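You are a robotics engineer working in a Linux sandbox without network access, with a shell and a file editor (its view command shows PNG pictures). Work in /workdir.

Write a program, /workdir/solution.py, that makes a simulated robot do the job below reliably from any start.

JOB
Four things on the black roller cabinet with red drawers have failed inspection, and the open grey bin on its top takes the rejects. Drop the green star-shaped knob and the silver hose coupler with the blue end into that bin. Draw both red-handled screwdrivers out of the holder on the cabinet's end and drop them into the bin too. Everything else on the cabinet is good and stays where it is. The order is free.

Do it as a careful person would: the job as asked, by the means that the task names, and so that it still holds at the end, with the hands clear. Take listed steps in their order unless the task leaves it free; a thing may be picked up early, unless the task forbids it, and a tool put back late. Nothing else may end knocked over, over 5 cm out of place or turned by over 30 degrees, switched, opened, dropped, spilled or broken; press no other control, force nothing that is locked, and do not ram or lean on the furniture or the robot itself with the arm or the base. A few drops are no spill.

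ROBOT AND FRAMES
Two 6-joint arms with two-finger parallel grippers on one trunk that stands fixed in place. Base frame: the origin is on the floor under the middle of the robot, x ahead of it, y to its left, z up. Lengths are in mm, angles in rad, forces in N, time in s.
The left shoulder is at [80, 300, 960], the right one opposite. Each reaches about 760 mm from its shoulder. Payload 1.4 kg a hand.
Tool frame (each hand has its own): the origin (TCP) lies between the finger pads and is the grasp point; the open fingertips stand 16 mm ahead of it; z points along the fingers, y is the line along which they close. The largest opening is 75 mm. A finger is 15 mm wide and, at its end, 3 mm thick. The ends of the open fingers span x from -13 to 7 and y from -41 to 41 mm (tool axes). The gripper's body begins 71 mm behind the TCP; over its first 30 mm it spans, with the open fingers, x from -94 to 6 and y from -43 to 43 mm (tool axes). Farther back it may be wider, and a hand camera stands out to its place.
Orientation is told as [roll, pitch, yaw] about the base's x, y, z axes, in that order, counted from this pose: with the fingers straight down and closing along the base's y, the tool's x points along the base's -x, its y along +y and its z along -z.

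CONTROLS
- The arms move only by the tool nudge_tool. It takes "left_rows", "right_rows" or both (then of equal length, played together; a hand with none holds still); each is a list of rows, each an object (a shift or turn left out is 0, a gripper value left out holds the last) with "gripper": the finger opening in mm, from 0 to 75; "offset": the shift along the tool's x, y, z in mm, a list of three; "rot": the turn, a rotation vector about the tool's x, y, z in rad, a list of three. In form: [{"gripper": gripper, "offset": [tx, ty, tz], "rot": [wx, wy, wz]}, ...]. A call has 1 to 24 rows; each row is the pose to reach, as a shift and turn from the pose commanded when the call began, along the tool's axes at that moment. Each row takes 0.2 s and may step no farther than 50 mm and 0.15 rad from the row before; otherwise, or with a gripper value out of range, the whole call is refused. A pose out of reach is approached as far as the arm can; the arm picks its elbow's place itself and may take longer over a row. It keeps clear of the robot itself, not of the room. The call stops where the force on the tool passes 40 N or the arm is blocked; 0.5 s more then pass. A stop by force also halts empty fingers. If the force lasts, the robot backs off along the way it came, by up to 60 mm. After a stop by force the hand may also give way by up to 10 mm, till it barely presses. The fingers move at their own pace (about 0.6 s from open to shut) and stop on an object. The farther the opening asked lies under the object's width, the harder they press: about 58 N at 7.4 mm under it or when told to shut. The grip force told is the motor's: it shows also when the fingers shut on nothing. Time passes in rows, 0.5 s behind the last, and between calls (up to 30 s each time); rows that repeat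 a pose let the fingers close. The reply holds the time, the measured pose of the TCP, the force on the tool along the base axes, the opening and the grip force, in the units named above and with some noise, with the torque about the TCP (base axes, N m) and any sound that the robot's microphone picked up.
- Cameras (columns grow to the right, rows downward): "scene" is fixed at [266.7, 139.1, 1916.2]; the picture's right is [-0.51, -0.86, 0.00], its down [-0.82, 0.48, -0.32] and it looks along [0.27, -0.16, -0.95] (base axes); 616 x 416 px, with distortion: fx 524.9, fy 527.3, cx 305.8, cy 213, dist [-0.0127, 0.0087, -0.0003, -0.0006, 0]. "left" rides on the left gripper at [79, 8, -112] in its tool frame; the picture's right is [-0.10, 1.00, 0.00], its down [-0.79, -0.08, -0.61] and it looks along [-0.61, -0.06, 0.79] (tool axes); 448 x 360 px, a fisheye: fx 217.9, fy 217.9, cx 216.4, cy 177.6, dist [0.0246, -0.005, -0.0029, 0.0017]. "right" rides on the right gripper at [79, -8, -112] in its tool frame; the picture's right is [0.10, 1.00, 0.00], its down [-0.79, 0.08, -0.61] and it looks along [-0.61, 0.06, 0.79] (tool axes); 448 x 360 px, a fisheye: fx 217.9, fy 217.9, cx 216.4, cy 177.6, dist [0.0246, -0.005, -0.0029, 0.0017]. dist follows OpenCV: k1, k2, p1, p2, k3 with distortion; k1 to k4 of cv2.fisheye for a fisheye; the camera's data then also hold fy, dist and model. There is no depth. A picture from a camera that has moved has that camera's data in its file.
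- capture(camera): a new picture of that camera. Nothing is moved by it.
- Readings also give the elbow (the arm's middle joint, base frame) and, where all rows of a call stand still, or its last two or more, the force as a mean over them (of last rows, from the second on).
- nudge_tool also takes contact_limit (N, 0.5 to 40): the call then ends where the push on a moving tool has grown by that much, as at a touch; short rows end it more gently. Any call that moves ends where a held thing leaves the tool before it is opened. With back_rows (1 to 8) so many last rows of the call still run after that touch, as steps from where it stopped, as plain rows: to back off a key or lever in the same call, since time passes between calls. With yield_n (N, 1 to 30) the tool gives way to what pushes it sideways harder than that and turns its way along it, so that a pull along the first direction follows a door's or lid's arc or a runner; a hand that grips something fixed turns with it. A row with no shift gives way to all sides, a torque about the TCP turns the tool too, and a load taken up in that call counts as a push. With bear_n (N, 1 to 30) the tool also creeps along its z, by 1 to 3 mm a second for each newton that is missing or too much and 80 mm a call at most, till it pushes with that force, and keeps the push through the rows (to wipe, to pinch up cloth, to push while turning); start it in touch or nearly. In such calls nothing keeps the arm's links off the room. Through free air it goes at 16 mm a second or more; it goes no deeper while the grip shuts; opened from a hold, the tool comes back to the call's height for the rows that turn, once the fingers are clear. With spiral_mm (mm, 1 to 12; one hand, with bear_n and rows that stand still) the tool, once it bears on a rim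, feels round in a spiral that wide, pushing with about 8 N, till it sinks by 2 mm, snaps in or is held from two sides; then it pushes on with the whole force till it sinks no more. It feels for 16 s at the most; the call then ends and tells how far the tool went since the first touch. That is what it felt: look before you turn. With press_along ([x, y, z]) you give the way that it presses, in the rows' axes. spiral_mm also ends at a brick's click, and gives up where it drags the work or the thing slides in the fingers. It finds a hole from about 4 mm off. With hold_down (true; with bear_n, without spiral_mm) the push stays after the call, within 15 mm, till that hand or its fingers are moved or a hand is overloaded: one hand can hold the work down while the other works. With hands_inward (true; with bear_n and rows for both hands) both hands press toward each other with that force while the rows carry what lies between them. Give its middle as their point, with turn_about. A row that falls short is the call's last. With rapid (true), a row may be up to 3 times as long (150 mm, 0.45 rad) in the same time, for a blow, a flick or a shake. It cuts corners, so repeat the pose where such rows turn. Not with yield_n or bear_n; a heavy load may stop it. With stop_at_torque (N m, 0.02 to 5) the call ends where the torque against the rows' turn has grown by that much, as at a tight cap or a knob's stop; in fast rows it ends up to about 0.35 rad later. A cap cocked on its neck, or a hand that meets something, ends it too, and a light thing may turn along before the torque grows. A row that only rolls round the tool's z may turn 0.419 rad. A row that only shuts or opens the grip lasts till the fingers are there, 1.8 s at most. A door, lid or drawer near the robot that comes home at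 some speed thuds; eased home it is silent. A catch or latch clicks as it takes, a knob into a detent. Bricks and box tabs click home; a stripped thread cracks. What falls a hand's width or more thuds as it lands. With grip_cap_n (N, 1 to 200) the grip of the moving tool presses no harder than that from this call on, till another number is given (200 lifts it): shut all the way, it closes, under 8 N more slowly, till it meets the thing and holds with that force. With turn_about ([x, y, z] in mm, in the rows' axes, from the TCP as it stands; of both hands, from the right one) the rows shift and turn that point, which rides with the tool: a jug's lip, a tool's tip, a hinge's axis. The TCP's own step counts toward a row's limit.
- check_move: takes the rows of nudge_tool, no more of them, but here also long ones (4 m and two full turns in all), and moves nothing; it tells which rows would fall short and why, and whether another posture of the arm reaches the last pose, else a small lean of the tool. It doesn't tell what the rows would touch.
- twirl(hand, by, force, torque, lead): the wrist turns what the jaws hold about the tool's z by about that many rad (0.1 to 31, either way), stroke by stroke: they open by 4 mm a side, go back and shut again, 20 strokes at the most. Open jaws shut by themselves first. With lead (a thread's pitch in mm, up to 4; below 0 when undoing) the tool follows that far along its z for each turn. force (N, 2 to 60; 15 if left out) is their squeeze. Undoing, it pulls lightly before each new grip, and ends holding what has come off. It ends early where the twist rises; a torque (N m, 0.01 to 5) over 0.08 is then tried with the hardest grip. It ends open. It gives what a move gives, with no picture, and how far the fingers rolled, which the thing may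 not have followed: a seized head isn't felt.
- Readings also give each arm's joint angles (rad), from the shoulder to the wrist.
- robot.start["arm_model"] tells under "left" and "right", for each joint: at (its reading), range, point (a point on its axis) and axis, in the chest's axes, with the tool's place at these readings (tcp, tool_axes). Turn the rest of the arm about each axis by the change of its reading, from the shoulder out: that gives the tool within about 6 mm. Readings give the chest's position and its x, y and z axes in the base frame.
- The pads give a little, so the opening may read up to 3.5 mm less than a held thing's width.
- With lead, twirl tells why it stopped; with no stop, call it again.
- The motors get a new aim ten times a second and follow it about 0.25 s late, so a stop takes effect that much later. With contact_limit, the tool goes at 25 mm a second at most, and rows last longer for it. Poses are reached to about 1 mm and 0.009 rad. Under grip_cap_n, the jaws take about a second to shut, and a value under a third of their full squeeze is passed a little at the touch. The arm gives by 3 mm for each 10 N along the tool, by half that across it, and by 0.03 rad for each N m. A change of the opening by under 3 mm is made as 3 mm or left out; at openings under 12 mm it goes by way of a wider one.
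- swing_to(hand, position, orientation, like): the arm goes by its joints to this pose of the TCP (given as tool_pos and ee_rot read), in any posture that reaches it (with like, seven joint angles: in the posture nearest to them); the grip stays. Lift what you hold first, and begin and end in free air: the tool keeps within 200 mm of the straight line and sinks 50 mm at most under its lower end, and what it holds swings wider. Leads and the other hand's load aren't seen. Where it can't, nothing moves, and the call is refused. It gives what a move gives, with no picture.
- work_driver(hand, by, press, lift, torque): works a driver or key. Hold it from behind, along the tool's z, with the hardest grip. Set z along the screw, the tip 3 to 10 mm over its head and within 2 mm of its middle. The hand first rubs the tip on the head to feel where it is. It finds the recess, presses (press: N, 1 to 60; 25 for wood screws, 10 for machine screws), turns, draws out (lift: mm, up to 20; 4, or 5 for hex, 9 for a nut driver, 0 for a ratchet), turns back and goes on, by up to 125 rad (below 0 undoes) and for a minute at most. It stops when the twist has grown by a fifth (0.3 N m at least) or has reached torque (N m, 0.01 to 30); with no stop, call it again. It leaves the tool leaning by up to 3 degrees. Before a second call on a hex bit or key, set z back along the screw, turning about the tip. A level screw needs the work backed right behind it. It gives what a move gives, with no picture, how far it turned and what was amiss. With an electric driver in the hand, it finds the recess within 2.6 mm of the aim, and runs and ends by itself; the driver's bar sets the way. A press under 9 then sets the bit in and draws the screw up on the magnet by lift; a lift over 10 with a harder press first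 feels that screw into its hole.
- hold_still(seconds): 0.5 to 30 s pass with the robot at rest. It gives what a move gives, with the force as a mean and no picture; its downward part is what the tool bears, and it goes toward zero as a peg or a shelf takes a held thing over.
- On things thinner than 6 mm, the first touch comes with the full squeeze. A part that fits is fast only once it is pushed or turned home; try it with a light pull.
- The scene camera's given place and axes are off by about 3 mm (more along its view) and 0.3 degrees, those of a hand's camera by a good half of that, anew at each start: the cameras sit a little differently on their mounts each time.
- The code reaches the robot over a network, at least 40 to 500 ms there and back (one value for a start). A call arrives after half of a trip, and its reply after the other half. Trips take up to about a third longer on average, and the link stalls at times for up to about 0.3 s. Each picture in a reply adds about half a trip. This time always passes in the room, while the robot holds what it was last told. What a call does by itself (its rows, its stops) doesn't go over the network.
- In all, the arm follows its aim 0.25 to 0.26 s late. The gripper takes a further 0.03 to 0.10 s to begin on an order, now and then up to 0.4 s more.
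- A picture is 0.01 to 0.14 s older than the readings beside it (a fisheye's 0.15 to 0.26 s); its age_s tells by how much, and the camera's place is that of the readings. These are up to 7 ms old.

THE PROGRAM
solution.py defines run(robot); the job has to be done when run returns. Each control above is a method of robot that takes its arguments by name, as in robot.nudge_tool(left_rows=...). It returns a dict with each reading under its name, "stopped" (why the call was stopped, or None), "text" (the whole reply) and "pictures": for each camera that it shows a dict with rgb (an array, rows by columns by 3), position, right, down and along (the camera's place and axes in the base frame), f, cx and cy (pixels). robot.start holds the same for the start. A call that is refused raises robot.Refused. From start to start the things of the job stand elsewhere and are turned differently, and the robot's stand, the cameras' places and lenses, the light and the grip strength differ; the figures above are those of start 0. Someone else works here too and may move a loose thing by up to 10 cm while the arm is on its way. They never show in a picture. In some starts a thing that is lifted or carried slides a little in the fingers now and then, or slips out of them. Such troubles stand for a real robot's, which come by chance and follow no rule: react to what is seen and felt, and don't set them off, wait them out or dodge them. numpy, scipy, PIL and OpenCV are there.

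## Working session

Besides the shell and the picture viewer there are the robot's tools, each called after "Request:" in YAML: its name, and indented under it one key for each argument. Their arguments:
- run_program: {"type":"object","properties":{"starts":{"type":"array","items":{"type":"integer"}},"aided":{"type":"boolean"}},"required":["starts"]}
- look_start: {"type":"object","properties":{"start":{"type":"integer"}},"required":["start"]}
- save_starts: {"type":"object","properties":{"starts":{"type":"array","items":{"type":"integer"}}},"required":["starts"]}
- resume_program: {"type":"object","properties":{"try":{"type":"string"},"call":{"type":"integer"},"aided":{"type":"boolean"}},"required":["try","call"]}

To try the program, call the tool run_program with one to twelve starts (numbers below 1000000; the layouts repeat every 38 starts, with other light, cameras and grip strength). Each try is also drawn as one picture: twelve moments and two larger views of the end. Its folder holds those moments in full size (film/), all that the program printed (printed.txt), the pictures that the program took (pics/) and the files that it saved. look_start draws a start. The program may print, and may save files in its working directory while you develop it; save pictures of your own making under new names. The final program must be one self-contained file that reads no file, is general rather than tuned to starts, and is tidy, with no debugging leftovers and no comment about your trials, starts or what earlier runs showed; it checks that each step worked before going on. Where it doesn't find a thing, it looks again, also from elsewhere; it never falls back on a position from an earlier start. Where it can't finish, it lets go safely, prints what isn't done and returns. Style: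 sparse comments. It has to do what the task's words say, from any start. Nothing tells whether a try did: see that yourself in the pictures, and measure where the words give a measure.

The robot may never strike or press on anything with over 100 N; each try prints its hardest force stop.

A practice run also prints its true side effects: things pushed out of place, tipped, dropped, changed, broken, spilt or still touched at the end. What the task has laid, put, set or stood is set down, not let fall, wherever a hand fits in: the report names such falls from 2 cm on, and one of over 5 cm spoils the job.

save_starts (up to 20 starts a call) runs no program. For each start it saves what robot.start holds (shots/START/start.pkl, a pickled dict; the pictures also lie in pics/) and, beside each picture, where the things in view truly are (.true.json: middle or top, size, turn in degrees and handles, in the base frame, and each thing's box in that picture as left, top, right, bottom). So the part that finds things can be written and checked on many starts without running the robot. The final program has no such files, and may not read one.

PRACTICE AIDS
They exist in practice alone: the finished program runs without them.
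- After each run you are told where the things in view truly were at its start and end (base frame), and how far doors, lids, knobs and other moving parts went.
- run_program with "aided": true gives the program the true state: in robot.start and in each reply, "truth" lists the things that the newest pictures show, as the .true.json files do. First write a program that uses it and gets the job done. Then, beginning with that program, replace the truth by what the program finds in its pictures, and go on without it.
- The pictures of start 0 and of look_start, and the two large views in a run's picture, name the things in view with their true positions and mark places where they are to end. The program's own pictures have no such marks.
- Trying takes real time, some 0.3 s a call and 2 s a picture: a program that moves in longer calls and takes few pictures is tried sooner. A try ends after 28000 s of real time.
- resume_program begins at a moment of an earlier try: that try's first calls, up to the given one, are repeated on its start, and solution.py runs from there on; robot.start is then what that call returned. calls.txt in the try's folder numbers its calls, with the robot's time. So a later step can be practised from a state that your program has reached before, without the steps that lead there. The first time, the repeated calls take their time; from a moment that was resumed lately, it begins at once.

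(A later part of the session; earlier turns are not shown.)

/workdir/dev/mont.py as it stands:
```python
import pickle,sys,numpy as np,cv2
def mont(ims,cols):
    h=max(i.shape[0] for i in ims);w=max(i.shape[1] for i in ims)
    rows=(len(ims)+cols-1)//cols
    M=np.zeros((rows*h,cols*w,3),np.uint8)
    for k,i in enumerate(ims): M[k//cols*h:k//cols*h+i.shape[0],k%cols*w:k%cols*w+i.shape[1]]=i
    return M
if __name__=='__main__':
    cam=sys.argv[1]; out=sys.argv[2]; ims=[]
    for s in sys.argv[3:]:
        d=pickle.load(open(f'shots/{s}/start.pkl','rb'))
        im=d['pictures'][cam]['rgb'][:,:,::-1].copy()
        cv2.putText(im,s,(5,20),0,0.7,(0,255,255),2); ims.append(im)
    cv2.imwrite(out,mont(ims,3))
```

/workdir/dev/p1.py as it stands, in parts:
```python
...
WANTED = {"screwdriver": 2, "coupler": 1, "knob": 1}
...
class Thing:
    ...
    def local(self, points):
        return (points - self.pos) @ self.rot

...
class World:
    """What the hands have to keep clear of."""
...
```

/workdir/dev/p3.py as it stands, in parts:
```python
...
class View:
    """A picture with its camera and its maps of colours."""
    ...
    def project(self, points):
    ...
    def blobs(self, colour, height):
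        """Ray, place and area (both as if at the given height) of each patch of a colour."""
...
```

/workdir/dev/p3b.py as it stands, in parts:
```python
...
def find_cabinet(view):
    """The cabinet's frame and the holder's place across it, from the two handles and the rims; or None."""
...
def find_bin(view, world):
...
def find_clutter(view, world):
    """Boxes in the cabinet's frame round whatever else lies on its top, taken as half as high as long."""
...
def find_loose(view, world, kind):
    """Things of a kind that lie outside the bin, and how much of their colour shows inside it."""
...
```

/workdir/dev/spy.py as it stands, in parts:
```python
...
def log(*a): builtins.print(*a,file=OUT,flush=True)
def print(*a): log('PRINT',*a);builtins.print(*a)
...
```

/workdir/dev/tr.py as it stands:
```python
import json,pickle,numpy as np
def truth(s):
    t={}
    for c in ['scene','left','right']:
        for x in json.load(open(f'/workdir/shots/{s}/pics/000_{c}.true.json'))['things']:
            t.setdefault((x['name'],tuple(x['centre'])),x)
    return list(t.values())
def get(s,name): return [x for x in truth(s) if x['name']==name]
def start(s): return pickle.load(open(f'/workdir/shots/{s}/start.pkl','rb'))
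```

```bash
cd /workdir/dev && cat p4.py spy.py mk.sh summ.py show.py
```

```text
# ---------------------------------------------------------------- moving

class Calibration:
    """The errors in what an arm reads, as its camera's sightings of known places reveal them."""
    # Joint offsets, a shift of the whole arm, and the shift and turn of the camera on its mount.
    SPREAD = np.r_[0.015, 0.015, 0.02, 0.03, 0.03, 0.035, 5, 5, 2, [1.5] * 3, [0.003] * 3]

    def __init__(self, hand):
        self.hand, self.errors, self.sightings = hand, np.zeros(15), []

    def actual(self, pos, rot):
        pos, rot, _ = forward(self.hand, solve(self.hand, pos, rot) + self.errors[:6])
        return pos + self.errors[6:9], rot

    def nominal(self, pos, rot):
        return forward(self.hand, solve(self.hand, pos - self.errors[6:9], rot) - self.errors[:6])[:2]

    def camera(self, pos, rot, eye):
        """For a tool pose as read: the camera's place, and the turn that takes its rays from tool to base axes."""
        pos, rot = self.actual(pos, rot)
        return pos + apply(rot, eye + self.errors[9:12]), rot @ Rotation.from_rotvec(self.errors[12:]).as_matrix()

    def learn(self, sightings):
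        """A sighting is the tool pose as read, the camera's place and ray in it, the place seen and its doubt."""
        if not sightings:
            return
        self.sightings += sightings
        pos, rot, eye, ray, place, doubt = map(np.array, zip(*self.sightings))

        def misses(scaled, tolerance):
            self.errors = scaled * self.SPREAD
            origin, turning = self.camera(pos, rot, eye)
            miss = np.cross(place - origin, apply(turning, ray)) / doubt[:, None]
            # A thing may have been moved, so a large miss counts for little.
            size = np.sum(miss ** 2, 1, keepdims=True) / tolerance ** 2 + 1e-9
            return np.r_[(miss * np.sqrt(np.log1p(size) / size)).ravel(), scaled]

        scaled = np.zeros(15)
        for tolerance in (10, 3):
            scaled = least_squares(misses, scaled, args=(tolerance,)).x
        self.errors = scaled * self.SPREAD


class Rig:
    """The robot's controls and cameras, with poses in the base frame as the fixed camera sees it."""

    def __init__(self, robot):
        self.robot = robot
        self.readings = dict(robot.start)
        self.calibration = {hand: Calibration(hand) for hand in HANDS}
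        self.aim = {hand: self.reading(hand) for hand in HANDS}

    def reading(self, hand):
        rot = Rotation.from_euler("xyz", self.readings[hand + "_ee_rot"]).as_matrix() @ FINGERS_DOWN
        return np.array(self.readings[hand + "_tool_pos"], float), rot

    def pose(self, hand):
        return self.calibration[hand].actual(*self.reading(hand))

    def joints(self, hand):
        return solve(hand, *self.pose(hand))

    def opening(self, hand):
        return self.readings[hand + "_opening"]

    def holds(self, hand, kind):
        return self.readings[hand + "_finger_force"] > 8 and abs(self.opening(hand) - WIDTH[kind]) < 0.25 * WIDTH[kind]

    def capture(self, camera):
        reply = self.robot.capture(camera=camera)
        self.readings.update(reply)
        return View(reply["pictures"][camera])

    def scene(self):
        view = self.capture("scene")
        cube = np.stack(grid(*[(-1, 1)] * 3), -1)
        for hand in HANDS:
            centres, radii = arm_balls(hand, self.joints(hand), hand_balls(self.opening(hand), fine=False))
            view.block(centres[:, None] + (0.8 * radii + 10)[:, None, None] * cube)
        return view

    def look(self, hand, marks=()):
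        """A view from the hand's camera. The marks that show in it calibrate the arm."""
        view, calibration = self.capture(hand), self.calibration[hand]
        pos, rot = self.reading(hand)
        view.block(piece @ rot.T + pos for piece in hand_pieces(self.opening(hand)))
        eye, axes = (view.pos - pos) @ rot, view.axes @ rot

        def mount():
            view.pos, turning = calibration.camera(pos, rot, eye)
            view.axes = axes @ turning.T
            return turning

        turning, sightings = mount(), []
        for mark in marks:
            shift, quality = sight(view, mark)
            corners = coloured_corners(mark)
            if quality > 0.65 and view.exposes(corners + shift).mean() > 0.75:
                ray = unit(corners.mean(0) + shift - view.pos) @ turning
                sightings.append((pos, rot, eye, ray, corners.mean(0), 3.0 if mark.kind == "bin" else 1.5))
        calibration.learn(sightings)
        mount()
        return view

    def send(self, hand, poses, opening=None, **options):
        """Play poses, as the arm reads them, as the rows of one call; True if nothing stopped it."""
        pos0, rot0 = self.aim[hand]
        rows = [{"offset": ((pos - pos0) @ rot0).tolist(), "rot": Rotation.from_matrix(rot0.T @ rot).as_rotvec().tolist()}
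                for pos, rot in poses]
        if opening is not None:
            rows[0]["gripper"] = float(opening)
        reply = self.robot.nudge_tool(**{hand + "_rows": rows}, **options)
        self.readings.update(reply)
        (pos, rot), (aim_pos, aim_rot) = self.reading(hand), poses[-1]
        lost = reply["stopped"] or np.linalg.norm(pos - aim_pos) > 15 or angle_between(rot, aim_rot) > 0.06
        self.aim[hand] = (pos, rot) if lost else (aim_pos, aim_rot)
        return not reply["stopped"]

    def glide(self, hand, pos, rot, step, opening=None, **options):
        """Follow densely given poses, easing in and out, by about step mm a row."""
        effort = np.maximum(np.linalg.norm(np.diff(pos, axis=0), axis=1) / step, angle_between(rot[1:], rot[:-1]) / 0.11)
        effort = np.r_[0, np.cumsum(effort + 1e-6)]
        calls = int(effort[-1] / 21) + 1
        share = effort[-1] / calls
        count = int(np.ceil(share)) + (2 if share > 2 else 0)
        pace = np.minimum(np.minimum(np.arange(count), np.arange(count)[::-1]) + 1, 3)
        for call in range(calls):
            marks = np.interp(share * (call + np.cumsum(pace) / pace.sum()), effort, np.arange(len(pos)))
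            if not self.send(hand, [(pos[i], rot[i]) for i in np.rint(marks).astype(int)], opening, **options):
                return False
        return True

    def follow(self, hand, path, opening=None, step=34):
        """Go along a path of joint angles."""
        t = np.linspace(0, len(path) - 1, 1500)
        pos, rot, _ = forward(hand, np.stack([np.interp(t, np.arange(len(path)), column) for column in path.T], -1))
        return self.glide(hand, *self.calibration[hand].nominal(pos, rot), step, opening)

    def line(self, hand, pos, rot, step, opening=None, **options):
        """Go straight to a pose, making up for what the arm now lags behind its aim."""
        pos, rot = self.calibration[hand].nominal(pos, rot)
        (now_pos, now_rot), (aim_pos, aim_rot) = self.reading(hand), self.aim[hand]
        t = np.linspace(0, 1, 300)[:, None]
        turning = Rotation.from_rotvec(t * Rotation.from_matrix(rot @ now_rot.T).as_rotvec()).as_matrix()
        return self.glide(hand, aim_pos + t * (pos - now_pos), turning @ aim_rot, step, opening, **options)

    def settle(self, hand, pos, rot, **options):
        """Make up for a larger miss only: the joints stick, so small corrections overshoot."""
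        for _ in range(2):
            now_pos, now_rot = self.pose(hand)
            near = np.linalg.norm(now_pos - pos) < 3.5 and angle_between(now_rot, rot) < 0.03
            if near or not self.line(hand, pos, rot, 6, **options):
                return

    def grip(self, hand, opening):
        self.send(hand, [self.aim[hand]] * 4, opening)
        return self.opening(hand)


import pickle,builtins,time
OUT=open('trace.txt','w')
def log(*a): builtins.print(*a,file=OUT,flush=True)
def print(*a): log('PRINT',*a);builtins.print(*a)
np.set_printoptions(precision=1,suppress=True,linewidth=250)
NAME={'star knob':'knob','quick coupler':'coupler','screwdriver':'screwdriver','order bin':'bin'}
class Spy:
    def __init__(s,robot): s.r=robot;s.start={k:v for k,v in robot.start.items() if k!='truth'};s.Refused=robot.Refused;s.log=[];s.n=0;s.state=dict(robot.start)
    def __getattr__(s,name):
        def f(**kw):
            r=getattr(s.r,name)(**kw);s.n+=1;s.state.update(r)
            if name=='capture':
                s.log.append((s.n,kw['camera'],r['pictures'][kw['camera']],{k:v for k,v in s.state.items() if k not in('pictures','arm_model')}))
                tr=r.get('truth') or [];tr=tr['things'] if isinstance(tr,dict) else tr
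                log(f'  #{s.n} shot',kw['camera'],*([f"{NAME[x['name']][:2]}{np.array(x['centre']).astype(int)}t{x['tilt']}" for x in tr if x['name'] in NAME] if kw['camera']=='scene' else []))
            elif name=='nudge_tool':
                h='left' if 'left_rows' in kw else 'right';extra=[l for l in r['text'].split('\n') if not l.startswith(('left','right','chest','clock'))]
                log(f"  #{s.n} {r['clock']} {h[0]} n{len(kw[h+'_rows'])} {r[h+'_tool_pos']} F{r[h+'_wrist_force']} op{r[h+'_opening']} g{r[h+'_finger_force']}",'STOP '+r['stopped'] if r['stopped'] else '',*extra)
            return {k:v for k,v in r.items() if k!='truth'}
        return f
def desc(t): return f'{t.kind[:2]}{t.pos}'+('' if t.axis[2]>.99 else f'ax{t.axis}')
def wrap(cls,name,after):
    f=getattr(cls,name)
    def g(self,*a,**k):
        r=f(self,*a,**k);after(self,r,*a,**k);return r
    setattr(cls,name,g)
wrap(Job,'survey',lambda j,r:log('SURVEY',r,j.binned.values(),*[desc(t) for t in j.world.things+[j.world.bin] if t]))
wrap(Job,'inspect',lambda j,r,t:log('INSPECT',desc(t),'->',desc(j.world.things[-1])))
wrap(Job,'choose',lambda j,r:log('CHOOSE',r and (desc(r[0]),r[1].hand,r[1].pos,r[1].rot[:,2],round(float(r[1].score)))))
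wrap(Job,'travel',lambda j,r,*a,**k:r or log('TRAVEL FAILED'))
wrap(Job,'close_in',lambda j,r,reach,pos:log('CLOSE_IN',r,pos,j.rig.pose(reach.hand)[0]-pos,round(float(reach.score))))
wrap(Job,'release',lambda j,r,held,d:log('RELEASE',r,desc(held.moved(d.pos,d.rot))))
def _looked(rig,v,hand,marks=()):
    E=rig.calibration[hand].errors;log('LOOK',*[f'{m.kind[:2]}{np.linalg.norm(s):.0f}({q:.2f})' for m in marks for s,q in [sight(v,m)]],'n',len(rig.calibration[hand].sightings),np.degrees(E[:6]),E[6:9])
wrap(Rig,'look',_looked)
def true_things(rig):
    tr=rig.robot.state.get('truth') or [];tr=tr['things'] if isinstance(tr,dict) else tr
    return [x for x in tr if x['name'] in NAME]
def compare(tag,rig,hand,held):
    t=held.moved(*rig.pose(hand));c=t.at([0,0,-75*(t.kind=='screwdriver')]);T=[x for x in true_things(rig) if NAME[x['name']]==t.kind]
    if T:
        x=min(T,key=lambda x:np.linalg.norm(x['centre']-c));log(tag,t.kind[:2],'d',x['centre']-c,'own',(x['centre']-c)@t.rot,'z',x['foot_top_z'],'pred tip',t.at([0,0,-185])[2].round(),'tilt',x['tilt'],'pred',np.degrees(np.arccos(t.axis[2])).round())
_release=Job.release;_deliver=Job.deliver;_grip=Rig.grip;CUR=[None]
def release(j,held,d):
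    if EXTRA: j.rig.capture(d.hand);j.rig.capture('scene');compare('OVER',j.rig,d.hand,held)
    CUR[0]=held;r=_release(j,held,d);CUR[0]=None;return r
def deliver(j,held,g):
    if EXTRA: j.rig.capture(g.hand);j.rig.capture('scene');compare('LIFTED',j.rig,g.hand,held)
    return _deliver(j,held,g)
def grip(rig,hand,opening):
    if EXTRA and CUR[0]: rig.capture('scene');compare('DOWN',rig,hand,CUR[0])
    return _grip(rig,hand,opening)
Job.release=release;Job.deliver=deliver;Rig.grip=grip
_run=run
def run(robot):
    spy=Spy(robot)
    try: _run(spy)
    finally: pickle.dump(spy.log,open('log.pkl','wb'))
#!/bin/bash
cd /workdir/dev; cat p1.py p2.py p3.py p3b.py p4.py p5.py > ../solution.py
if [ -n "$1" ]; then echo "EXTRA=$1" >> ../solution.py; cat spy.py >> ../solution.py; fi
python3 -m py_compile ../solution.py && wc -l ../solution.py
import sys,glob,re,numpy as np
for d in sorted(glob.glob(f'/workdir/runs/{sys.argv[1]}*')):
    L=open(d+'/trace.txt').read().split('\n');print('==',d[14:],len([l for l in L if l.startswith('  #')]),'calls; maxF',max(np.linalg.norm(eval(m)) for m in re.findall(r'F(\[.*?\])','\n'.join(L))).round())
    for l in L:
        show=any(k in l for k in ('PRINT','STOP','FAILED','INSPECT','False')) and 'All four' not in l
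        if l.startswith(('OVER','LIFTED','DOWN')):
            v=np.array(re.search(r'd \[(.*?)\]',l).group(1).split(),float);show=np.linalg.norm(v)>float(sys.argv[2] if len(sys.argv)>2 else 14)
        if show: print('   ',re.sub(r' +',' ',l)[:190])
import pickle,cv2,sys
from mont import mont
L=pickle.load(open(f'../runs/{sys.argv[1]}/log.pkl','rb'))
if len(sys.argv)==2: print([(k,c[0]) for k,c,p,r in L]);sys.exit()
ims=[]
for k,c,p,r in L:
    if str(k) in sys.argv[2:]:
        im=p['rgb'][:,:,::-1].copy()
        if c=='scene': im=cv2.resize(im,(448,302),interpolation=cv2.INTER_AREA)
        cv2.putText(im,f'{k} {c}',(5,20),0,.6,(0,255,255),2);ims.append(im)
cv2.imwrite('../view/a.png',mont(ims,4))
```

```bash
cd /workdir/dev && python3 summ.py 009; grep -nE "SURVEY|INSPECT|CHOOSE|PRINT|RELEASE" ../runs/009_start6/trace.txt | cut -c1-220; python3 show.py 009_start6
```

```text
== 009_start1 133 calls; maxF 14.0
    PRINT The knob is not where it was.
    INSPECT kn[513.1 121.3 910. ] -> kn[511.6 122. 910. ]
== 009_start14 109 calls; maxF 11.0
== 009_start15 110 calls; maxF 16.0
== 009_start19 126 calls; maxF 14.0
    PRINT The coupler is not where it was.
    INSPECT co[ 561.9 -222.1 932. ] -> co[ 561.8 -224.6 932. ]
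    INSPECT co[ 561.7 -222.4 932. ] -> co[ 562. -223.4 932. ]
== 009_start2 155 calls; maxF 12.0
    RELEASE False sc[ 596. 10.1 1029.7]ax[-0.3 0.8 0.6]
    CLOSE_IN False [581.9 -7.8 984.7] [ 0.1 0.3 -10.1] -9
    PRINT Not done. Not seen in the bin: 1 coupler
== 009_start27 109 calls; maxF 15.0
== 009_start3 111 calls; maxF 15.0
== 009_start6 122 calls; maxF 12.0
    PRINT The knob is not where it was.
    INSPECT kn[534.4 164.5 910. ] -> kn[534.4 164.5 910. ]
    INSPECT co[ 620.2 -184. 917. ]ax[0.7 0.7 0. ] -> kn[534.2 164.3 910. ]
    INSPECT kn[534.2 164.3 910. ] -> kn[533.2 164.9 910. ]
    INSPECT co[ 621.9 -185. 917. ]ax[0.6 0.8 0. ] -> co[ 621.9 -185. 917. ]ax[0.6 0.8 0. ]
    PRINT What is left is out of the hands' reach.
    PRINT Not done. Not seen in the bin: 1 coupler
== 009_start8 126 calls; maxF 13.0
    PRINT The coupler is not where it was.
    INSPECT co[438.1 -28.6 932. ] -> co[437.7 -28.6 932. ]
== 009_start9 116 calls; maxF 34.0
     #93 196.0 l n7 [465.6, 55.3, 945.5] F[0.4, 0.6, 5.1] op75.0 g0.0 STOP stopped in row 5 (left hand): the force on the tool passed its limit at 42 N (the readings are from after the stop); th
    CLOSE_IN False [485.9 33.4 920. ] [-23. 20.2 25.1] -20
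    PRINT The knob could not be gripped.
    INSPECT kn[491.9 31.6 910. ] -> kn[491.9 31.6 910. ]
7:SURVEY True dict_values([0, 0, 0]) sc[463.2 246.3 985. ] sc[488. 271. 985.] co[398.  -85.5 932. ] kn[469.8 135.4 910. ] bi[623.4  61.5   0. ]
34:SURVEY True dict_values([0, 0, 0]) sc[463.2 246.3 985. ] sc[488. 271. 985.] co[397.9 -85.5 932. ] kn[469.5 135.5 910. ] bi[623.4  61.1   0. ]
35:CHOOSE ('sc[463.2 246.3 985. ]', 'left', array([459.4, 242.4, 983.5]), array([ 0.6,  0.6, -0.5]), -7)
61:RELEASE True sc[ 594.3   31.9 1029.7]ax[-0.7 -0.5  0.6]
64:SURVEY True dict_values([1, 0, 0]) sc[485.2 269.5 985. ] co[397.8 -85.6 932. ] kn[469.8 135.4 910. ] bi[623.5  61.4   0. ]
65:CHOOSE ('sc[485.2 269.5 985. ]', 'left', array([485. , 269.3, 980.5]), array([ 0.7,  0.5, -0.5]), 0)
91:RELEASE True sc[ 594.5   32.2 1029.7]ax[-0.7 -0.5  0.6]
95:SURVEY True dict_values([2, 0, 0]) co[397.9 -85.3 932. ] kn[469.8 135.4 910. ] bi[623.4  61.2   0. ]
96:CHOOSE ('kn[469.8 135.4 910. ]', 'left', array([466.6, 137.8, 920.6]), array([ 0.3, -0.2, -0.9]), -3)
100:PRINT The knob is not where it was.
103:SURVEY True dict_values([2, 0, 0]) co[397.9 -85.3 932. ] kn[534.4 164.5 910. ] bi[623.7  61.5   0. ]
104:INSPECT kn[534.4 164.5 910. ] -> kn[534.4 164.5 910. ]
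105:CHOOSE ('co[397.9 -85.3 932. ]', 'right', array([396.1, -87.3, 946.5]), array([ 0.3,  0.4, -0.9]), -10)
130:RELEASE True co[609.4  35.1 987.9]ax[-0.4 -0.3  0.9]
133:SURVEY True dict_values([2, 0, 0]) co[ 620.2 -184.   917. ]ax[0.7 0.7 0. ] kn[534.2 164.3 910. ] bi[623.6  62.    0. ]
134:INSPECT co[ 620.2 -184.   917. ]ax[0.7 0.7 0. ] -> kn[534.2 164.3 910. ]
147:INSPECT kn[534.2 164.3 910. ] -> kn[533.2 164.9 910. ]
148:CHOOSE ('kn[533.2 164.9 910. ]', 'left', array([528.4, 168.4, 920. ]), array([ 0.5, -0.3, -0.8]), -8)
173:RELEASE True kn[609.3  35.7 969.2]ax[-0.2  0.1  1. ]
176:SURVEY True dict_values([2, 0, 1]) co[ 621.9 -185.   917. ]ax[0.6 0.8 0. ] bi[623.3  61.9   0. ]
177:INSPECT co[ 621.9 -185.   917. ]ax[0.6 0.8 0. ] -> co[ 621.9 -185.   917. ]ax[0.6 0.8 0. ]
178:CHOOSE None
179:PRINT What is left is out of the hands' reach.
180:PRINT Not done. Not seen in the bin: 1 coupler
[(5, 's'), (6, 's'), (7, 's'), (9, 'l'), (11, 'l'), (13, 'l'), (17, 'r'), (20, 'r'), (23, 'r'), (26, 's'), (28, 'l'), (34, 'l'), (35, 's'), (38, 'l'), (39, 's'), (40, 's'), (43, 's'), (47, 's'), (49, 'l'), (55, 'l'), (56, 's'), (59, 'l'), (60, 's'), (61, 's'), (64, 's'), (69, 's'), (71, 'l'), (73, 's'), (75, 'r'), (81, 'r'), (82, 's'), (84, 'r'), (85, 's'), (86, 's'), (89, 's'), (93, 's'), (96, 'l'), (98, 'l'), (100, 'l'), (104, 'l'), (110, 'l'), (111, 's'), (113, 'l'), (114, 's'), (115, 's'), (118, 's'), (122, 's')]
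```

```bash
cd /workdir/dev && cat > big.py <<'E'
import pickle,cv2,sys
from mont import mont
L=pickle.load(open(f'../runs/{sys.argv[1]}/log.pkl','rb'))
ims=[]
for k,c,p,r in L:
    if str(k) in sys.argv[2:]:
        im=p['rgb'][:,:,::-1].copy()
        im=cv2.resize(im,None,fx=1.5,fy=1.5,interpolation=cv2.INTER_CUBIC)
        cv2.putText(im,f'{k} {c}',(5,20),0,.6,(0,255,255),2);ims.append(im)
cv2.imwrite('../view/a.png',mont(ims,2))
E
python3 big.py 009_start6 89 122; cp ../view/a.png ../view/b.png; python3 show.py 009_start2;  grep -nE "SURVEY|INSPECT|CHOOSE|PRINT|RELEASE|CLOSE|DOWN|OVER" ../runs/009_start2/trace.txt | cut -c1-220
```

```text
[(5, 's'), (6, 's'), (7, 's'), (9, 'l'), (12, 'l'), (15, 'l'), (18, 'r'), (20, 'r'), (23, 'r'), (26, 's'), (29, 'r'), (36, 'r'), (37, 's'), (39, 'r'), (40, 's'), (41, 's'), (46, 's'), (50, 's'), (53, 'r'), (59, 'r'), (60, 's'), (62, 'r'), (63, 's'), (64, 's'), (66, 'r'), (67, 's'), (68, 's'), (73, 's'), (77, 's'), (79, 'r'), (84, 'r'), (85, 's'), (87, 'r'), (88, 's'), (89, 's'), (94, 's'), (98, 's'), (100, 'l'), (102, 'l'), (104, 'l'), (106, 'l'), (109, 'r'), (111, 'r'), (113, 'r'), (115, 'r'), (117, 's'), (119, 'l'), (124, 'l'), (125, 's'), (127, 'l'), (128, 's'), (129, 's'), (132, 's'), (136, 's'), (138, 'l'), (140, 'l'), (142, 'l'), (144, 'l'), (147, 'r'), (149, 'r'), (151, 'r'), (153, 'r'), (155, 's')]
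7:SURVEY True dict_values([0, 0, 0]) sc[455.1 173.2 985. ] sc[479.8 198.  985. ] co[439.8 -53.5 932. ] kn[386.2  -8.7 910. ] bi[608.1 -27.9   0. ]
34:SURVEY True dict_values([0, 0, 0]) sc[455.1 173.2 985. ] sc[479.8 198.  985. ] co[439.8 -53.5 932. ] kn[386.2  -8.3 910. ] bi[608. -28.   0.]
35:CHOOSE ('sc[455.1 173.2 985. ]', 'right', array([451.4, 170.8, 981.4]), array([ 0.8,  0.5, -0.1]), -17)
44:CLOSE_IN True [452.1 169.7 981.4] [0.1 0.1 0.3] -17
53:OVER sc d [ 4.2  7.2 -0.5] own [1.3 7.4 3.8] z [1023.0, 1188.0] pred tip 1039.0 tilt 119 pred 52.0
59:CLOSE_IN True [ 592.1    4.7 1029.3] [ 0.1 -0.5 -0.4] -35
61:DOWN sc d [ 4.8  5.3 -2.6] own [1.1 7.5 1.1] z [903.0, 1064.0] pred tip 921.0 tilt 121 pred 54.0
64:RELEASE True sc[ 594.2    9.9 1029.7]ax[-0.3  0.8  0.6]
67:SURVEY True dict_values([1, 0, 0]) sc[476.  194.5 985. ] co[439.8 -53.5 932. ] kn[386.3  -8.4 910. ] bi[609.4 -28.    0. ]
68:CHOOSE ('sc[476.  194.5 985. ]', 'right', array([477.3, 195.4, 980.8]), array([ 0.8,  0.5, -0.1]), 0)
76:CLOSE_IN True [478.7 193.3 980.8] [-1.  -0.2  0.8] 0
85:OVER sc d [ 7.7  9.8 -4.2] own [ 1.  12.8  2.5] z [1013.0, 1179.0] pred tip 1033.0 tilt 120 pred 52.0
87:RELEASE False sc[ 596.    10.1 1029.7]ax[-0.3  0.8  0.6]
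91:OVER sc d [ 6.7 10.3 -5.9] own [ 0.9 13.6  1.1] z [993.0, 1159.0] pred tip 1015.0 tilt 122 pred 52.0
97:CLOSE_IN True [ 586.1   -1.1 1026.7] [ 0.4  0.4 -0.1] -36
99:DOWN sc d [ 7.4  8.6 -4.5] own [ 2.3 12.   0.5] z [900.0, 1063.0] pred tip 921.0 tilt 121 pred 54.0
102:RELEASE True sc[ 583.5    0.8 1029.7]ax[-0.4  0.7  0.6]
105:SURVEY True dict_values([2, 0, 0]) co[439.8 -53.4 932. ] kn[386.2  -8.3 910. ] bi[609.  -26.1   0. ]
106:CHOOSE ('co[439.8 -53.4 932. ]', 'right', array([437.5, -54.1, 940.2]), array([ 0.6,  0.2, -0.8]), -5)
112:CLOSE_IN True [437.9 -55.4 940.2] [ 0.5 -1.9 -0.6] -5
121:OVER co d [1.3 4.2 0.1] own [4.  1.8 0.2] z [1038.0, 1113.0] pred tip 900.0 tilt 19 pred 19.0
127:CLOSE_IN False [581.9  -7.8 984.7] [  0.1   0.3 -10.1] -9
129:DOWN co d [1.1 5.7 0. ] own [5.  2.9 0.4] z [929.0, 1004.0] pred tip 791.0 tilt 18 pred 18.0
132:RELEASE True co[585.9  -7.  977.2]ax[-0.3  0.1  0.9]
162:SURVEY True dict_values([2, 0, 0]) kn[386.2  -8.3 910. ] bi[609.2 -26.7   0. ]
163:CHOOSE ('kn[386.2  -8.3 910. ]', 'left', array([382.9,  -4.1, 920.4]), array([ 0.3, -0.4, -0.9]), -10)
169:CLOSE_IN True [382.3  -4.5 920.4] [-1.3  2.  -2.1] -10
178:OVER kn d [ 1.9 -2.8  2.5] own [-2.9 -2.6  1.6] z [1026.0, 1061.0] pred tip 863.0 tilt 16 pred 15.0
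182:CLOSE_IN True [ 548.3   21.7 1007.4] [ 0.   0.4 -0.5] -20
184:DOWN kn d [ 2.8 -2.3  0.8] own [-2.2 -3.  -0.2] z [982.0, 1016.0] pred tip 819.0 tilt 15 pred 15.0
187:RELEASE True kn[555.1  17.8 998.8]ax[-0.2  0.1  1. ]
217:SURVEY True dict_values([2, 0, 1]) bi[608.8 -26.4   0. ]
218:PRINT Not done. Not seen in the bin: 1 coupler
```

View /workdir/view/b.png

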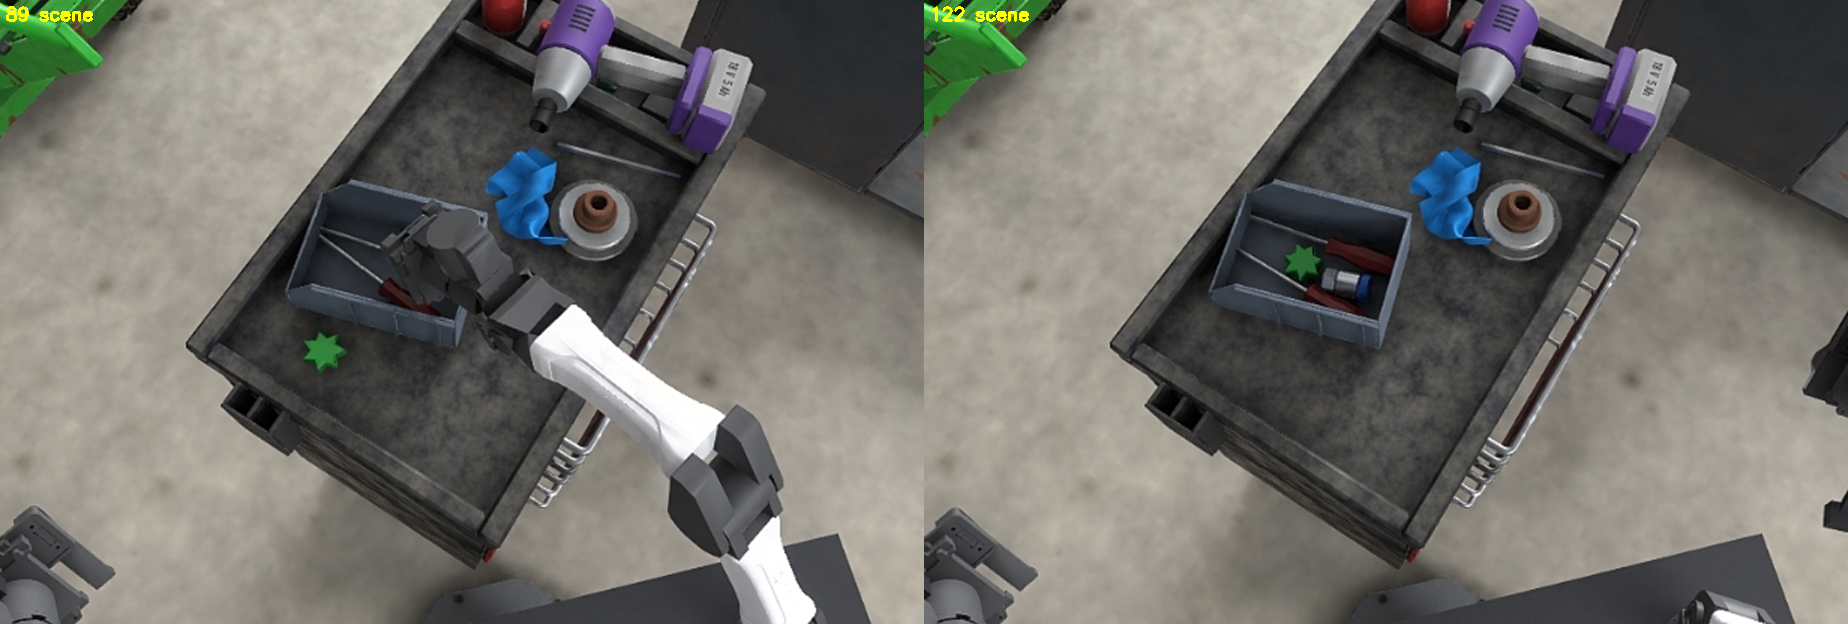

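```bash
cd /workdir/dev && cat t16.py | head -60; cat t14.py
```

```text
from vt import *
exec(open('p4.py').read())
class Fake:
    def __init__(s,L): s.start=L[0][3];s.cur=None
    def capture(s,camera):
        k,c,p,r=s.cur;return dict(r,pictures={camera:p})
def draw2(pic,v,things,z=1.4):
    im=cv2.resize(pic['rgb'][:,:,::-1],None,fx=z,fy=z,interpolation=cv2.INTER_CUBIC)
    for t in things:
        if not v.shows(coloured_corners(t).mean(0)): continue
        m=Match(v,t,30);mask=m.paint(t)
        for c in cv2.findContours(mask,cv2.RETR_LIST,cv2.CHAIN_APPROX_NONE)[0]:
            uv=((c[:,0]+.5)/m.zoom+m.low)*z-.5
            cv2.polylines(im,[np.rint(uv).astype(np.int32)],True,(0,255,255),1)
    return im
if __name__=='__main__':
    run=sys.argv[1];ims=[]
    L=pickle.load(open(f'../runs/{run}/log.pkl','rb'));fake=Fake(L);rig=Rig(fake)
    v=View(L[0][2]);c,hy=find_cabinet(v);W=World(c,None,hy);W.bin=find_bin(v,W);W.things=sum([find_loose(v,W,k)[0] for k in WANTED],[])
    marks=[m for m,_ in landmarks(W)]
    print([(m.kind,m.pos) for m in marks],[(t.kind,t.pos) for t in tthings(L[0][3]['truth'])])
    for e in L[1:]:
        k,c,p,r=e
        if c=='scene': continue
        fake.cur=e
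        v=rig.look(c,marks)
        if str(k) in sys.argv[2:]:
            print(k,np.degrees(rig.joints(c)),p.get('age_s'),[(t.kind,t.pos) for t in tthings(r['truth']) if t.kind=='bin'])
            ims+=[draw2(p,v,marks)[:400]]
    cv2.imwrite('../view/a.png',mont(ims,3))
from vt import *
def desc(t): return f'{t.kind[:2]} {t.pos} ax{t.axis}'
ims=[]
for f in sorted(glob.glob('../runs/00[56]*/log.pkl')):
    print(f);W=None
    L=pickle.load(open(f,'rb'))
    for k,c,p,r in L:
        if c!='scene' or min(r['left_tool_pos'][1],-r['right_tool_pos'][1])<430: continue
        v=View(p);t0=time.time()
        if W is None: c,hy=find_cabinet(v);W=World(c,None,hy)
        W.bin=find_bin(v,W);R={kind:find_loose(v,W,kind) for kind in WANTED};W.things=sum([x[0] for x in R.values()],[])
        if not W.clutter:
            W.clutter=find_clutter(v,W);print('  clutter',np.array(W.clutter).astype(int).tolist())
        T=tthings(r['truth'])
        err=lambda t:min([(t.pos-u.pos) for u in T if u.kind==t.kind]+[np.ones(3)*999],key=np.linalg.norm)
        print(' ',k,'bin',err(W.bin)[:2],'binned',[round(float(x[1]),2) for x in R.values()],*[f'{t.kind[:2]}{err(t)}'+('' if t.axis[2]>.99 else f' ax{t.axis}') for t in W.things],f'{time.time()-t0:.1f}s')
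```

```bash
cd /workdir/dev && cat vt.py; cat > t20.py <<'E'
from vt import *
L=pickle.load(open('../runs/009_start6/log.pkl','rb'))
D={k:(c,p,r) for k,c,p,r in L}
v=View(D[5][1]);c,hy=find_cabinet(v);W=World(c,None,hy);W.bin=find_bin(v,W);W.things=sum([find_loose(v,W,k)[0] for k in WANTED],[])
W.clutter=find_clutter(v,W);print(np.array(W.clutter).astype(int))
ims=[]
for k in (5,93,122):
    v=View(D[k][1])
    for ray,place,area in v.blobs('blue',920): print(k,place,W.cabinet.local(place),area, v.project(place))
    im=D[k][1]['rgb'][60:260,240:440,::-1];m=(v.colours['blue'][60:260,240:440]*255).astype(np.uint8)
    ims+=[cv2.resize(im,None,fx=2,fy=2),cv2.resize(cv2.cvtColor(m,cv2.COLOR_GRAY2BGR),None,fx=2,fy=2)]
cv2.imwrite('../view/a.png',mont(ims,4))
E
python3 t20.py
```

```text
import time,sys,pickle,glob
exec(''.join(open(f'/workdir/dev/{p}.py').read() for p in ('p1','p2','p3','p3b')))
from tr import truth,get,start
from mont import mont
np.set_printoptions(precision=1,suppress=True,linewidth=200)
NAME={'star knob':'knob','quick coupler':'coupler','screwdriver':'screwdriver','order bin':'bin'}
def draw(pic,things,crop=None,z=3):
    v=View(pic);im=cv2.resize(pic['rgb'][:,:,::-1],None,fx=z,fy=z,interpolation=cv2.INTER_CUBIC)
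    for t in things:
        m=Match(v,t,30);mask=m.paint(t)
        for c in cv2.findContours(mask,cv2.RETR_LIST,cv2.CHAIN_APPROX_NONE)[0]:
            uv=((c[:,0]+.5)/m.zoom+m.low)*z-.5
            cv2.polylines(im,[np.rint(uv).astype(np.int32)],True,(0,255,255),1)
    if crop:
        u,w=(v.project(things[0].pos if things[0].kind!='bin' else things[0].pos+950*UP)*z).astype(int);im=cv2.getRectSubPix(im,(crop,crop),(float(u),float(w)))
    return im
def tthings(tr):
    tr=tr['things'] if isinstance(tr,dict) else tr
    out=[]
    for x in tr:
        if x['name'] not in NAME: continue
        k=NAME[x['name']];c=np.array(x['centre']);R=turn(2,np.radians(x['yaw']))
        if k=='bin': t=on_tray(k,c[0],c[1],np.radians(x['yaw']))
        elif k=='screwdriver': t=Thing(k,c+75*UP,np.eye(3))
        else: t=Thing(k,c,R)
        t.raw=x;out.append(t)
    return out
[[ 352  496 -176   32 1010]]
5 [ 633.9 -160.3  920. ] [391.1 -74.3 920. ] 124.27062331953367 [363.6 153.6]
5 [406.1 -91.4 920. ] [ 181.2 -186.6  920. ] 1223.1686526951153 [358.8 267. ]
93 [ 634.1 -160.2  920. ] [391.2 -74.2 920. ] 137.13659086261507 [363.5 153.5]
93 [585.3  -2.2 920. ] [245.    3.1 920. ] 519.5124775559639 [293.1 190.9]
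122 [ 635.4 -160.4  920. ] [392.2 -73.4 920. ] 107.24149991378759 [363.4 153. ]
122 [585.2  -2.  920. ] [244.8   3.2 920. ] 511.49025909505013 [293. 191.]
```

View /workdir/view/a.png

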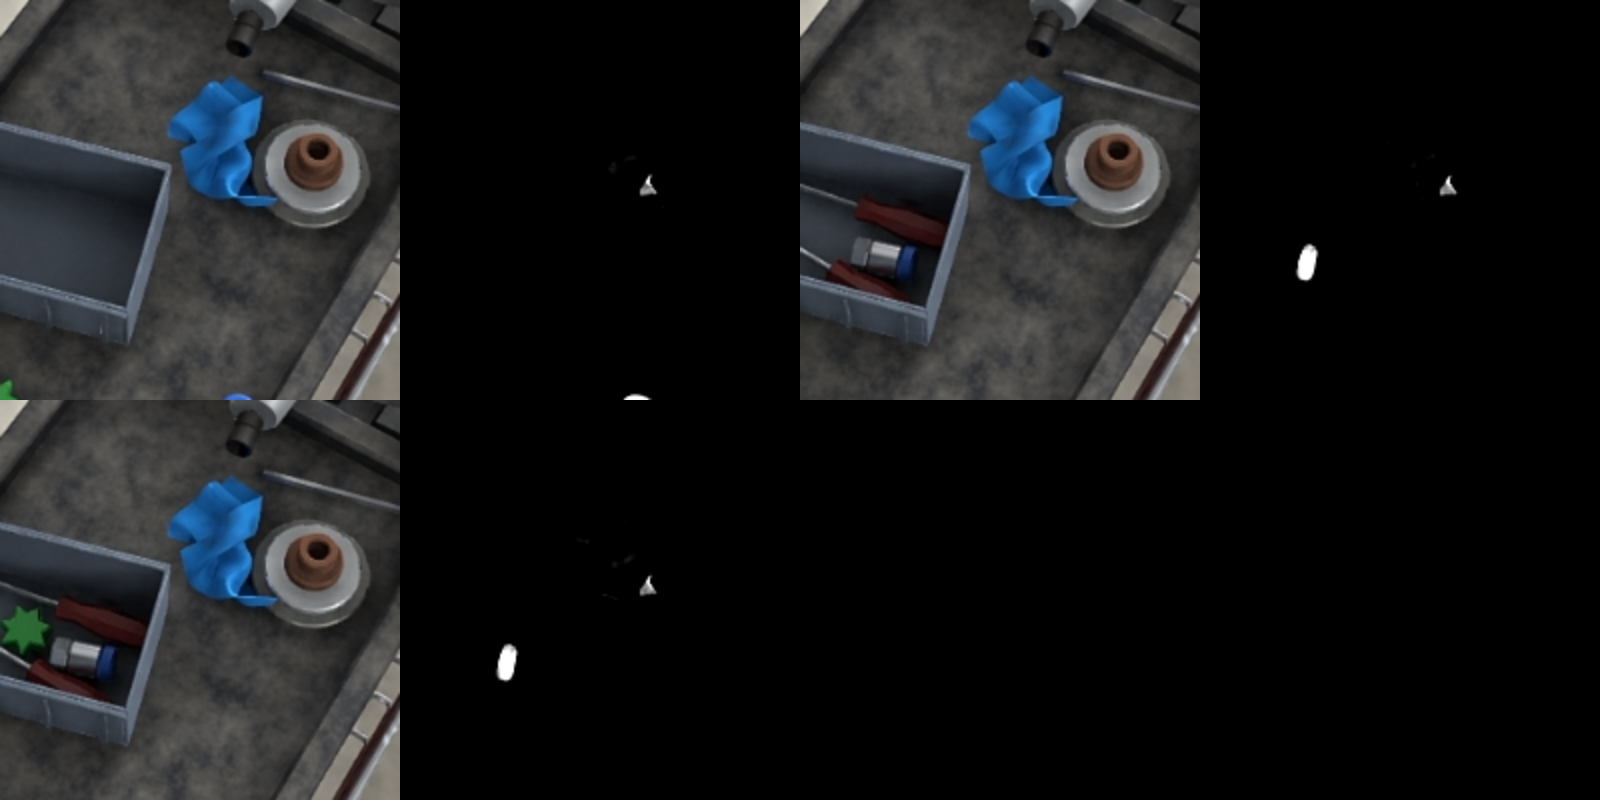

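```bash
cd /workdir/dev && grep -n -B12 -A8 "STOP" ../runs/009_start9/trace.txt | cut -c1-330; python3 show.py 009_start9; grep -nE "CHOOSE|RELEASE" ../runs/009_start9/trace.txt; ls ../runs/009_start9 ../runs/009_start9/film
```

```text
118-  #84 179.7 r n15 [298.5, -439.2, 1132.4] F[2.6, 0.6, 3.0] op51.8 g0.0 
119-  #85 shot scene co[ 524 -111  961]t13 bi[611 -93 950]t0 kn[493  31 910]t0 sc[ 615 -114  926]t90 sc[618 -78 916]t135
120-SURVEY True dict_values([2, 1, 0]) kn[492.   31.6 910. ] bi[609. -93.   0.]
121-CHOOSE ('kn[492.   31.6 910. ]', 'left', array([487.1,  35.2, 920. ]), array([ 0.5, -0.3, -0.8]), -20)
122-  #86 184.4 l n17 [457.7, 58.8, 982.2] F[-6.0, 4.3, -2.4] op75.0 g0.0 
123-  #87 shot left
124-LOOK kn9(0.56) bi4(0.83) n 11 [ 0.3 -0.1  0.3 -0.4  0.6 -1.7] [-2.6 -1.  -0. ]
125-  #88 185.9 l n2 [460.9, 55.9, 976.8] F[0.2, -0.1, 2.0] op75.0 g0.0 
126-  #89 186.9 l n1 [459.3, 56.5, 971.4] F[2.8, 0.3, 2.9] op75.0 g0.0 
127-  #90 189.5 l n7 [470.6, 47.7, 946.3] F[-6.8, 3.9, 3.3] op75.0 g0.0 
128-  #91 192.1 l n9 [474.1, 46.6, 944.6] F[-15.9, 7.7, 14.3] op74.8 g0.2 
129-  #92 194.4 l n8 [475.4, 46.1, 938.3] F[-23.0, 10.4, 23.3] op74.8 g0.1 
130:  #93 196.0 l n7 [465.6, 55.3, 945.5] F[0.4, 0.6, 5.1] op75.0 g0.0 STOP stopped in row 5 (left hand): the force on the tool passed its limit at 42 N (the readings are from after the stop); the commanded pose is now the measured one stops so far: 1, the hardest at 42 N stopped in row 5 (left hand): the force on the tool passe
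131-CLOSE_IN False [485.9  33.4 920. ] [-23.   20.2  25.1] -20
132-PRINT The knob could not be gripped.
133-  #94 198.1 l n5 [468.2, 47.3, 959.8] F[2.8, -2.9, 0.8] op75.0 g0.0  stops so far: 1, the hardest at 42 N
134-  #95 202.6 l n18 [298.3, 450.5, 1129.4] F[2.8, -0.3, 3.3] op75.0 g0.1  stops so far: 1, the hardest at 42 N
135-  #96 shot scene co[ 524 -111  961]t13 bi[611 -93 950]t0 kn[493  31 910]t0 sc[ 615 -114  926]t90 sc[618 -78 916]t135
136-SURVEY True dict_values([2, 1, 0]) kn[491.9  31.6 910. ] bi[609.1 -92.6   0. ]
137-INSPECT kn[491.9  31.6 910. ] -> kn[491.9  31.6 910. ]
138-CHOOSE ('kn[491.9  31.6 910. ]', 'left', array([487.1,  35.2, 920. ]), array([ 0.5, -0.3, -0.8]), -20)
[(5, 's'), (6, 's'), (7, 's'), (9, 'l'), (11, 'l'), (14, 'l'), (17, 'r'), (19, 'r'), (22, 'r'), (25, 's'), (27, 'l'), (33, 'l'), (34, 's'), (36, 'l'), (37, 's'), (38, 's'), (41, 's'), (45, 's'), (47, 'l'), (53, 'l'), (54, 's'), (56, 'l'), (57, 's'), (58, 's'), (61, 's'), (65, 's'), (67, 'r'), (73, 'r'), (74, 's'), (76, 'r'), (77, 's'), (78, 's'), (81, 's'), (85, 's'), (87, 'l'), (96, 's'), (98, 'l'), (104, 'l'), (105, 's'), (107, 'l'), (108, 's'), (109, 's'), (112, 's'), (116, 's')]
34:CHOOSE ('sc[528.3 173.  985. ]', 'left', array([524.2, 169.7, 983. ]), array([ 0.7,  0.6, -0.4]), -13)
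59:RELEASE True sc[ 595.2  -94.  1058.5]ax[-0.7  0.1  0.7]
63:CHOOSE ('sc[552.8 198.3 985. ]', 'left', array([551.6, 198.2, 980.7]), array([ 0.7,  0. , -0.7]), 0)
88:RELEASE True sc[ 581.   -90.1 1044.8]ax[-0.7  0.1  0.7]
92:CHOOSE ('co[393.  -63.9 932. ]', 'right', array([391. , -63.7, 951.8]), array([ 0.7, -0. , -0.7]), -20)
117:RELEASE True co[ 543.1 -115.1  978. ]
121:CHOOSE ('kn[492.   31.6 910. ]', 'left', array([487.1,  35.2, 920. ]), array([ 0.5, -0.3, -0.8]), -20)
138:CHOOSE ('kn[491.9  31.6 910. ]', 'left', array([487.1,  35.2, 920. ]), array([ 0.5, -0.3, -0.8]), -20)
163:RELEASE True kn[618.5 -89.3 988.2]ax[-0.5  0.1  0.9]
../runs/009_start9:
calls.txt
film
film.png
log.pkl
pics
printed.txt
solution.py
trace.txt

../runs/009_start9/film:
00_0s.png
01_12s.png
02_40s.png
03_76s.png
04_88s.png
05_100s.png
06_119s.png
07_134s.png
08_161s.png
09_203s.png
10_222s.png
11_239s.png
```

```bash
cd /workdir/dev && python3 big.py 009_start9 85 87 116 104;  sed -n 138,150p ../runs/009_start9/trace.txt | cut -c1-200
```

```text
CHOOSE ('kn[491.9  31.6 910. ]', 'left', array([487.1,  35.2, 920. ]), array([ 0.5, -0.3, -0.8]), -20)
  #97 207.4 l n17 [457.5, 64.5, 980.3] F[-1.7, 2.4, 0.0] op75.0 g0.1  stops so far: 1, the hardest at 42 N
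  #98 shot left
LOOK kn10(0.53) bi3(0.81) n 11 [ 0.3 -0.1  0.3 -0.4  0.6 -1.7] [-2.6 -1.  -0. ]
  #99 209.1 l n2 [459.0, 56.2, 973.9] F[-5.1, 2.7, -1.3] op75.0 g0.1  stops so far: 1, the hardest at 42 N
  #100 211.8 l n7 [477.5, 42.6, 940.2] F[-4.1, 2.7, 0.6] op75.0 g0.0  stops so far: 1, the hardest at 42 N
  #101 213.9 l n7 [489.7, 35.2, 919.5] F[-3.6, 3.4, 1.1] op75.0 g0.1  stops so far: 1, the hardest at 42 N
CLOSE_IN True [486.1  33.8 920. ] [ 0.8 -0.  -0.7] -20
  #102 215.6 l n4 [491.4, 34.5, 919.7] F[-4.6, 1.6, 0.2] op52.4 g52.3  stops so far: 1, the hardest at 42 N
  #103 217.7 l n7 [474.8, 45.8, 979.8] F[-0.5, -0.3, -3.5] op52.4 g51.9  stops so far: 1, the hardest at 42 N
  #104 shot left
  #105 shot scene co[ 524 -111  961]t13 bi[611 -93 950]t0 kn[477  40 969]t1 sc[ 615 -114  926]t90 sc[618 -78 916]t135
LIFTED kn d [ 0.3 -0.8 -0.4] own [-0.5 -0.7 -0.4] z [959.0, 980.0] pred tip 784.0 tilt 1 pred 1.0
```

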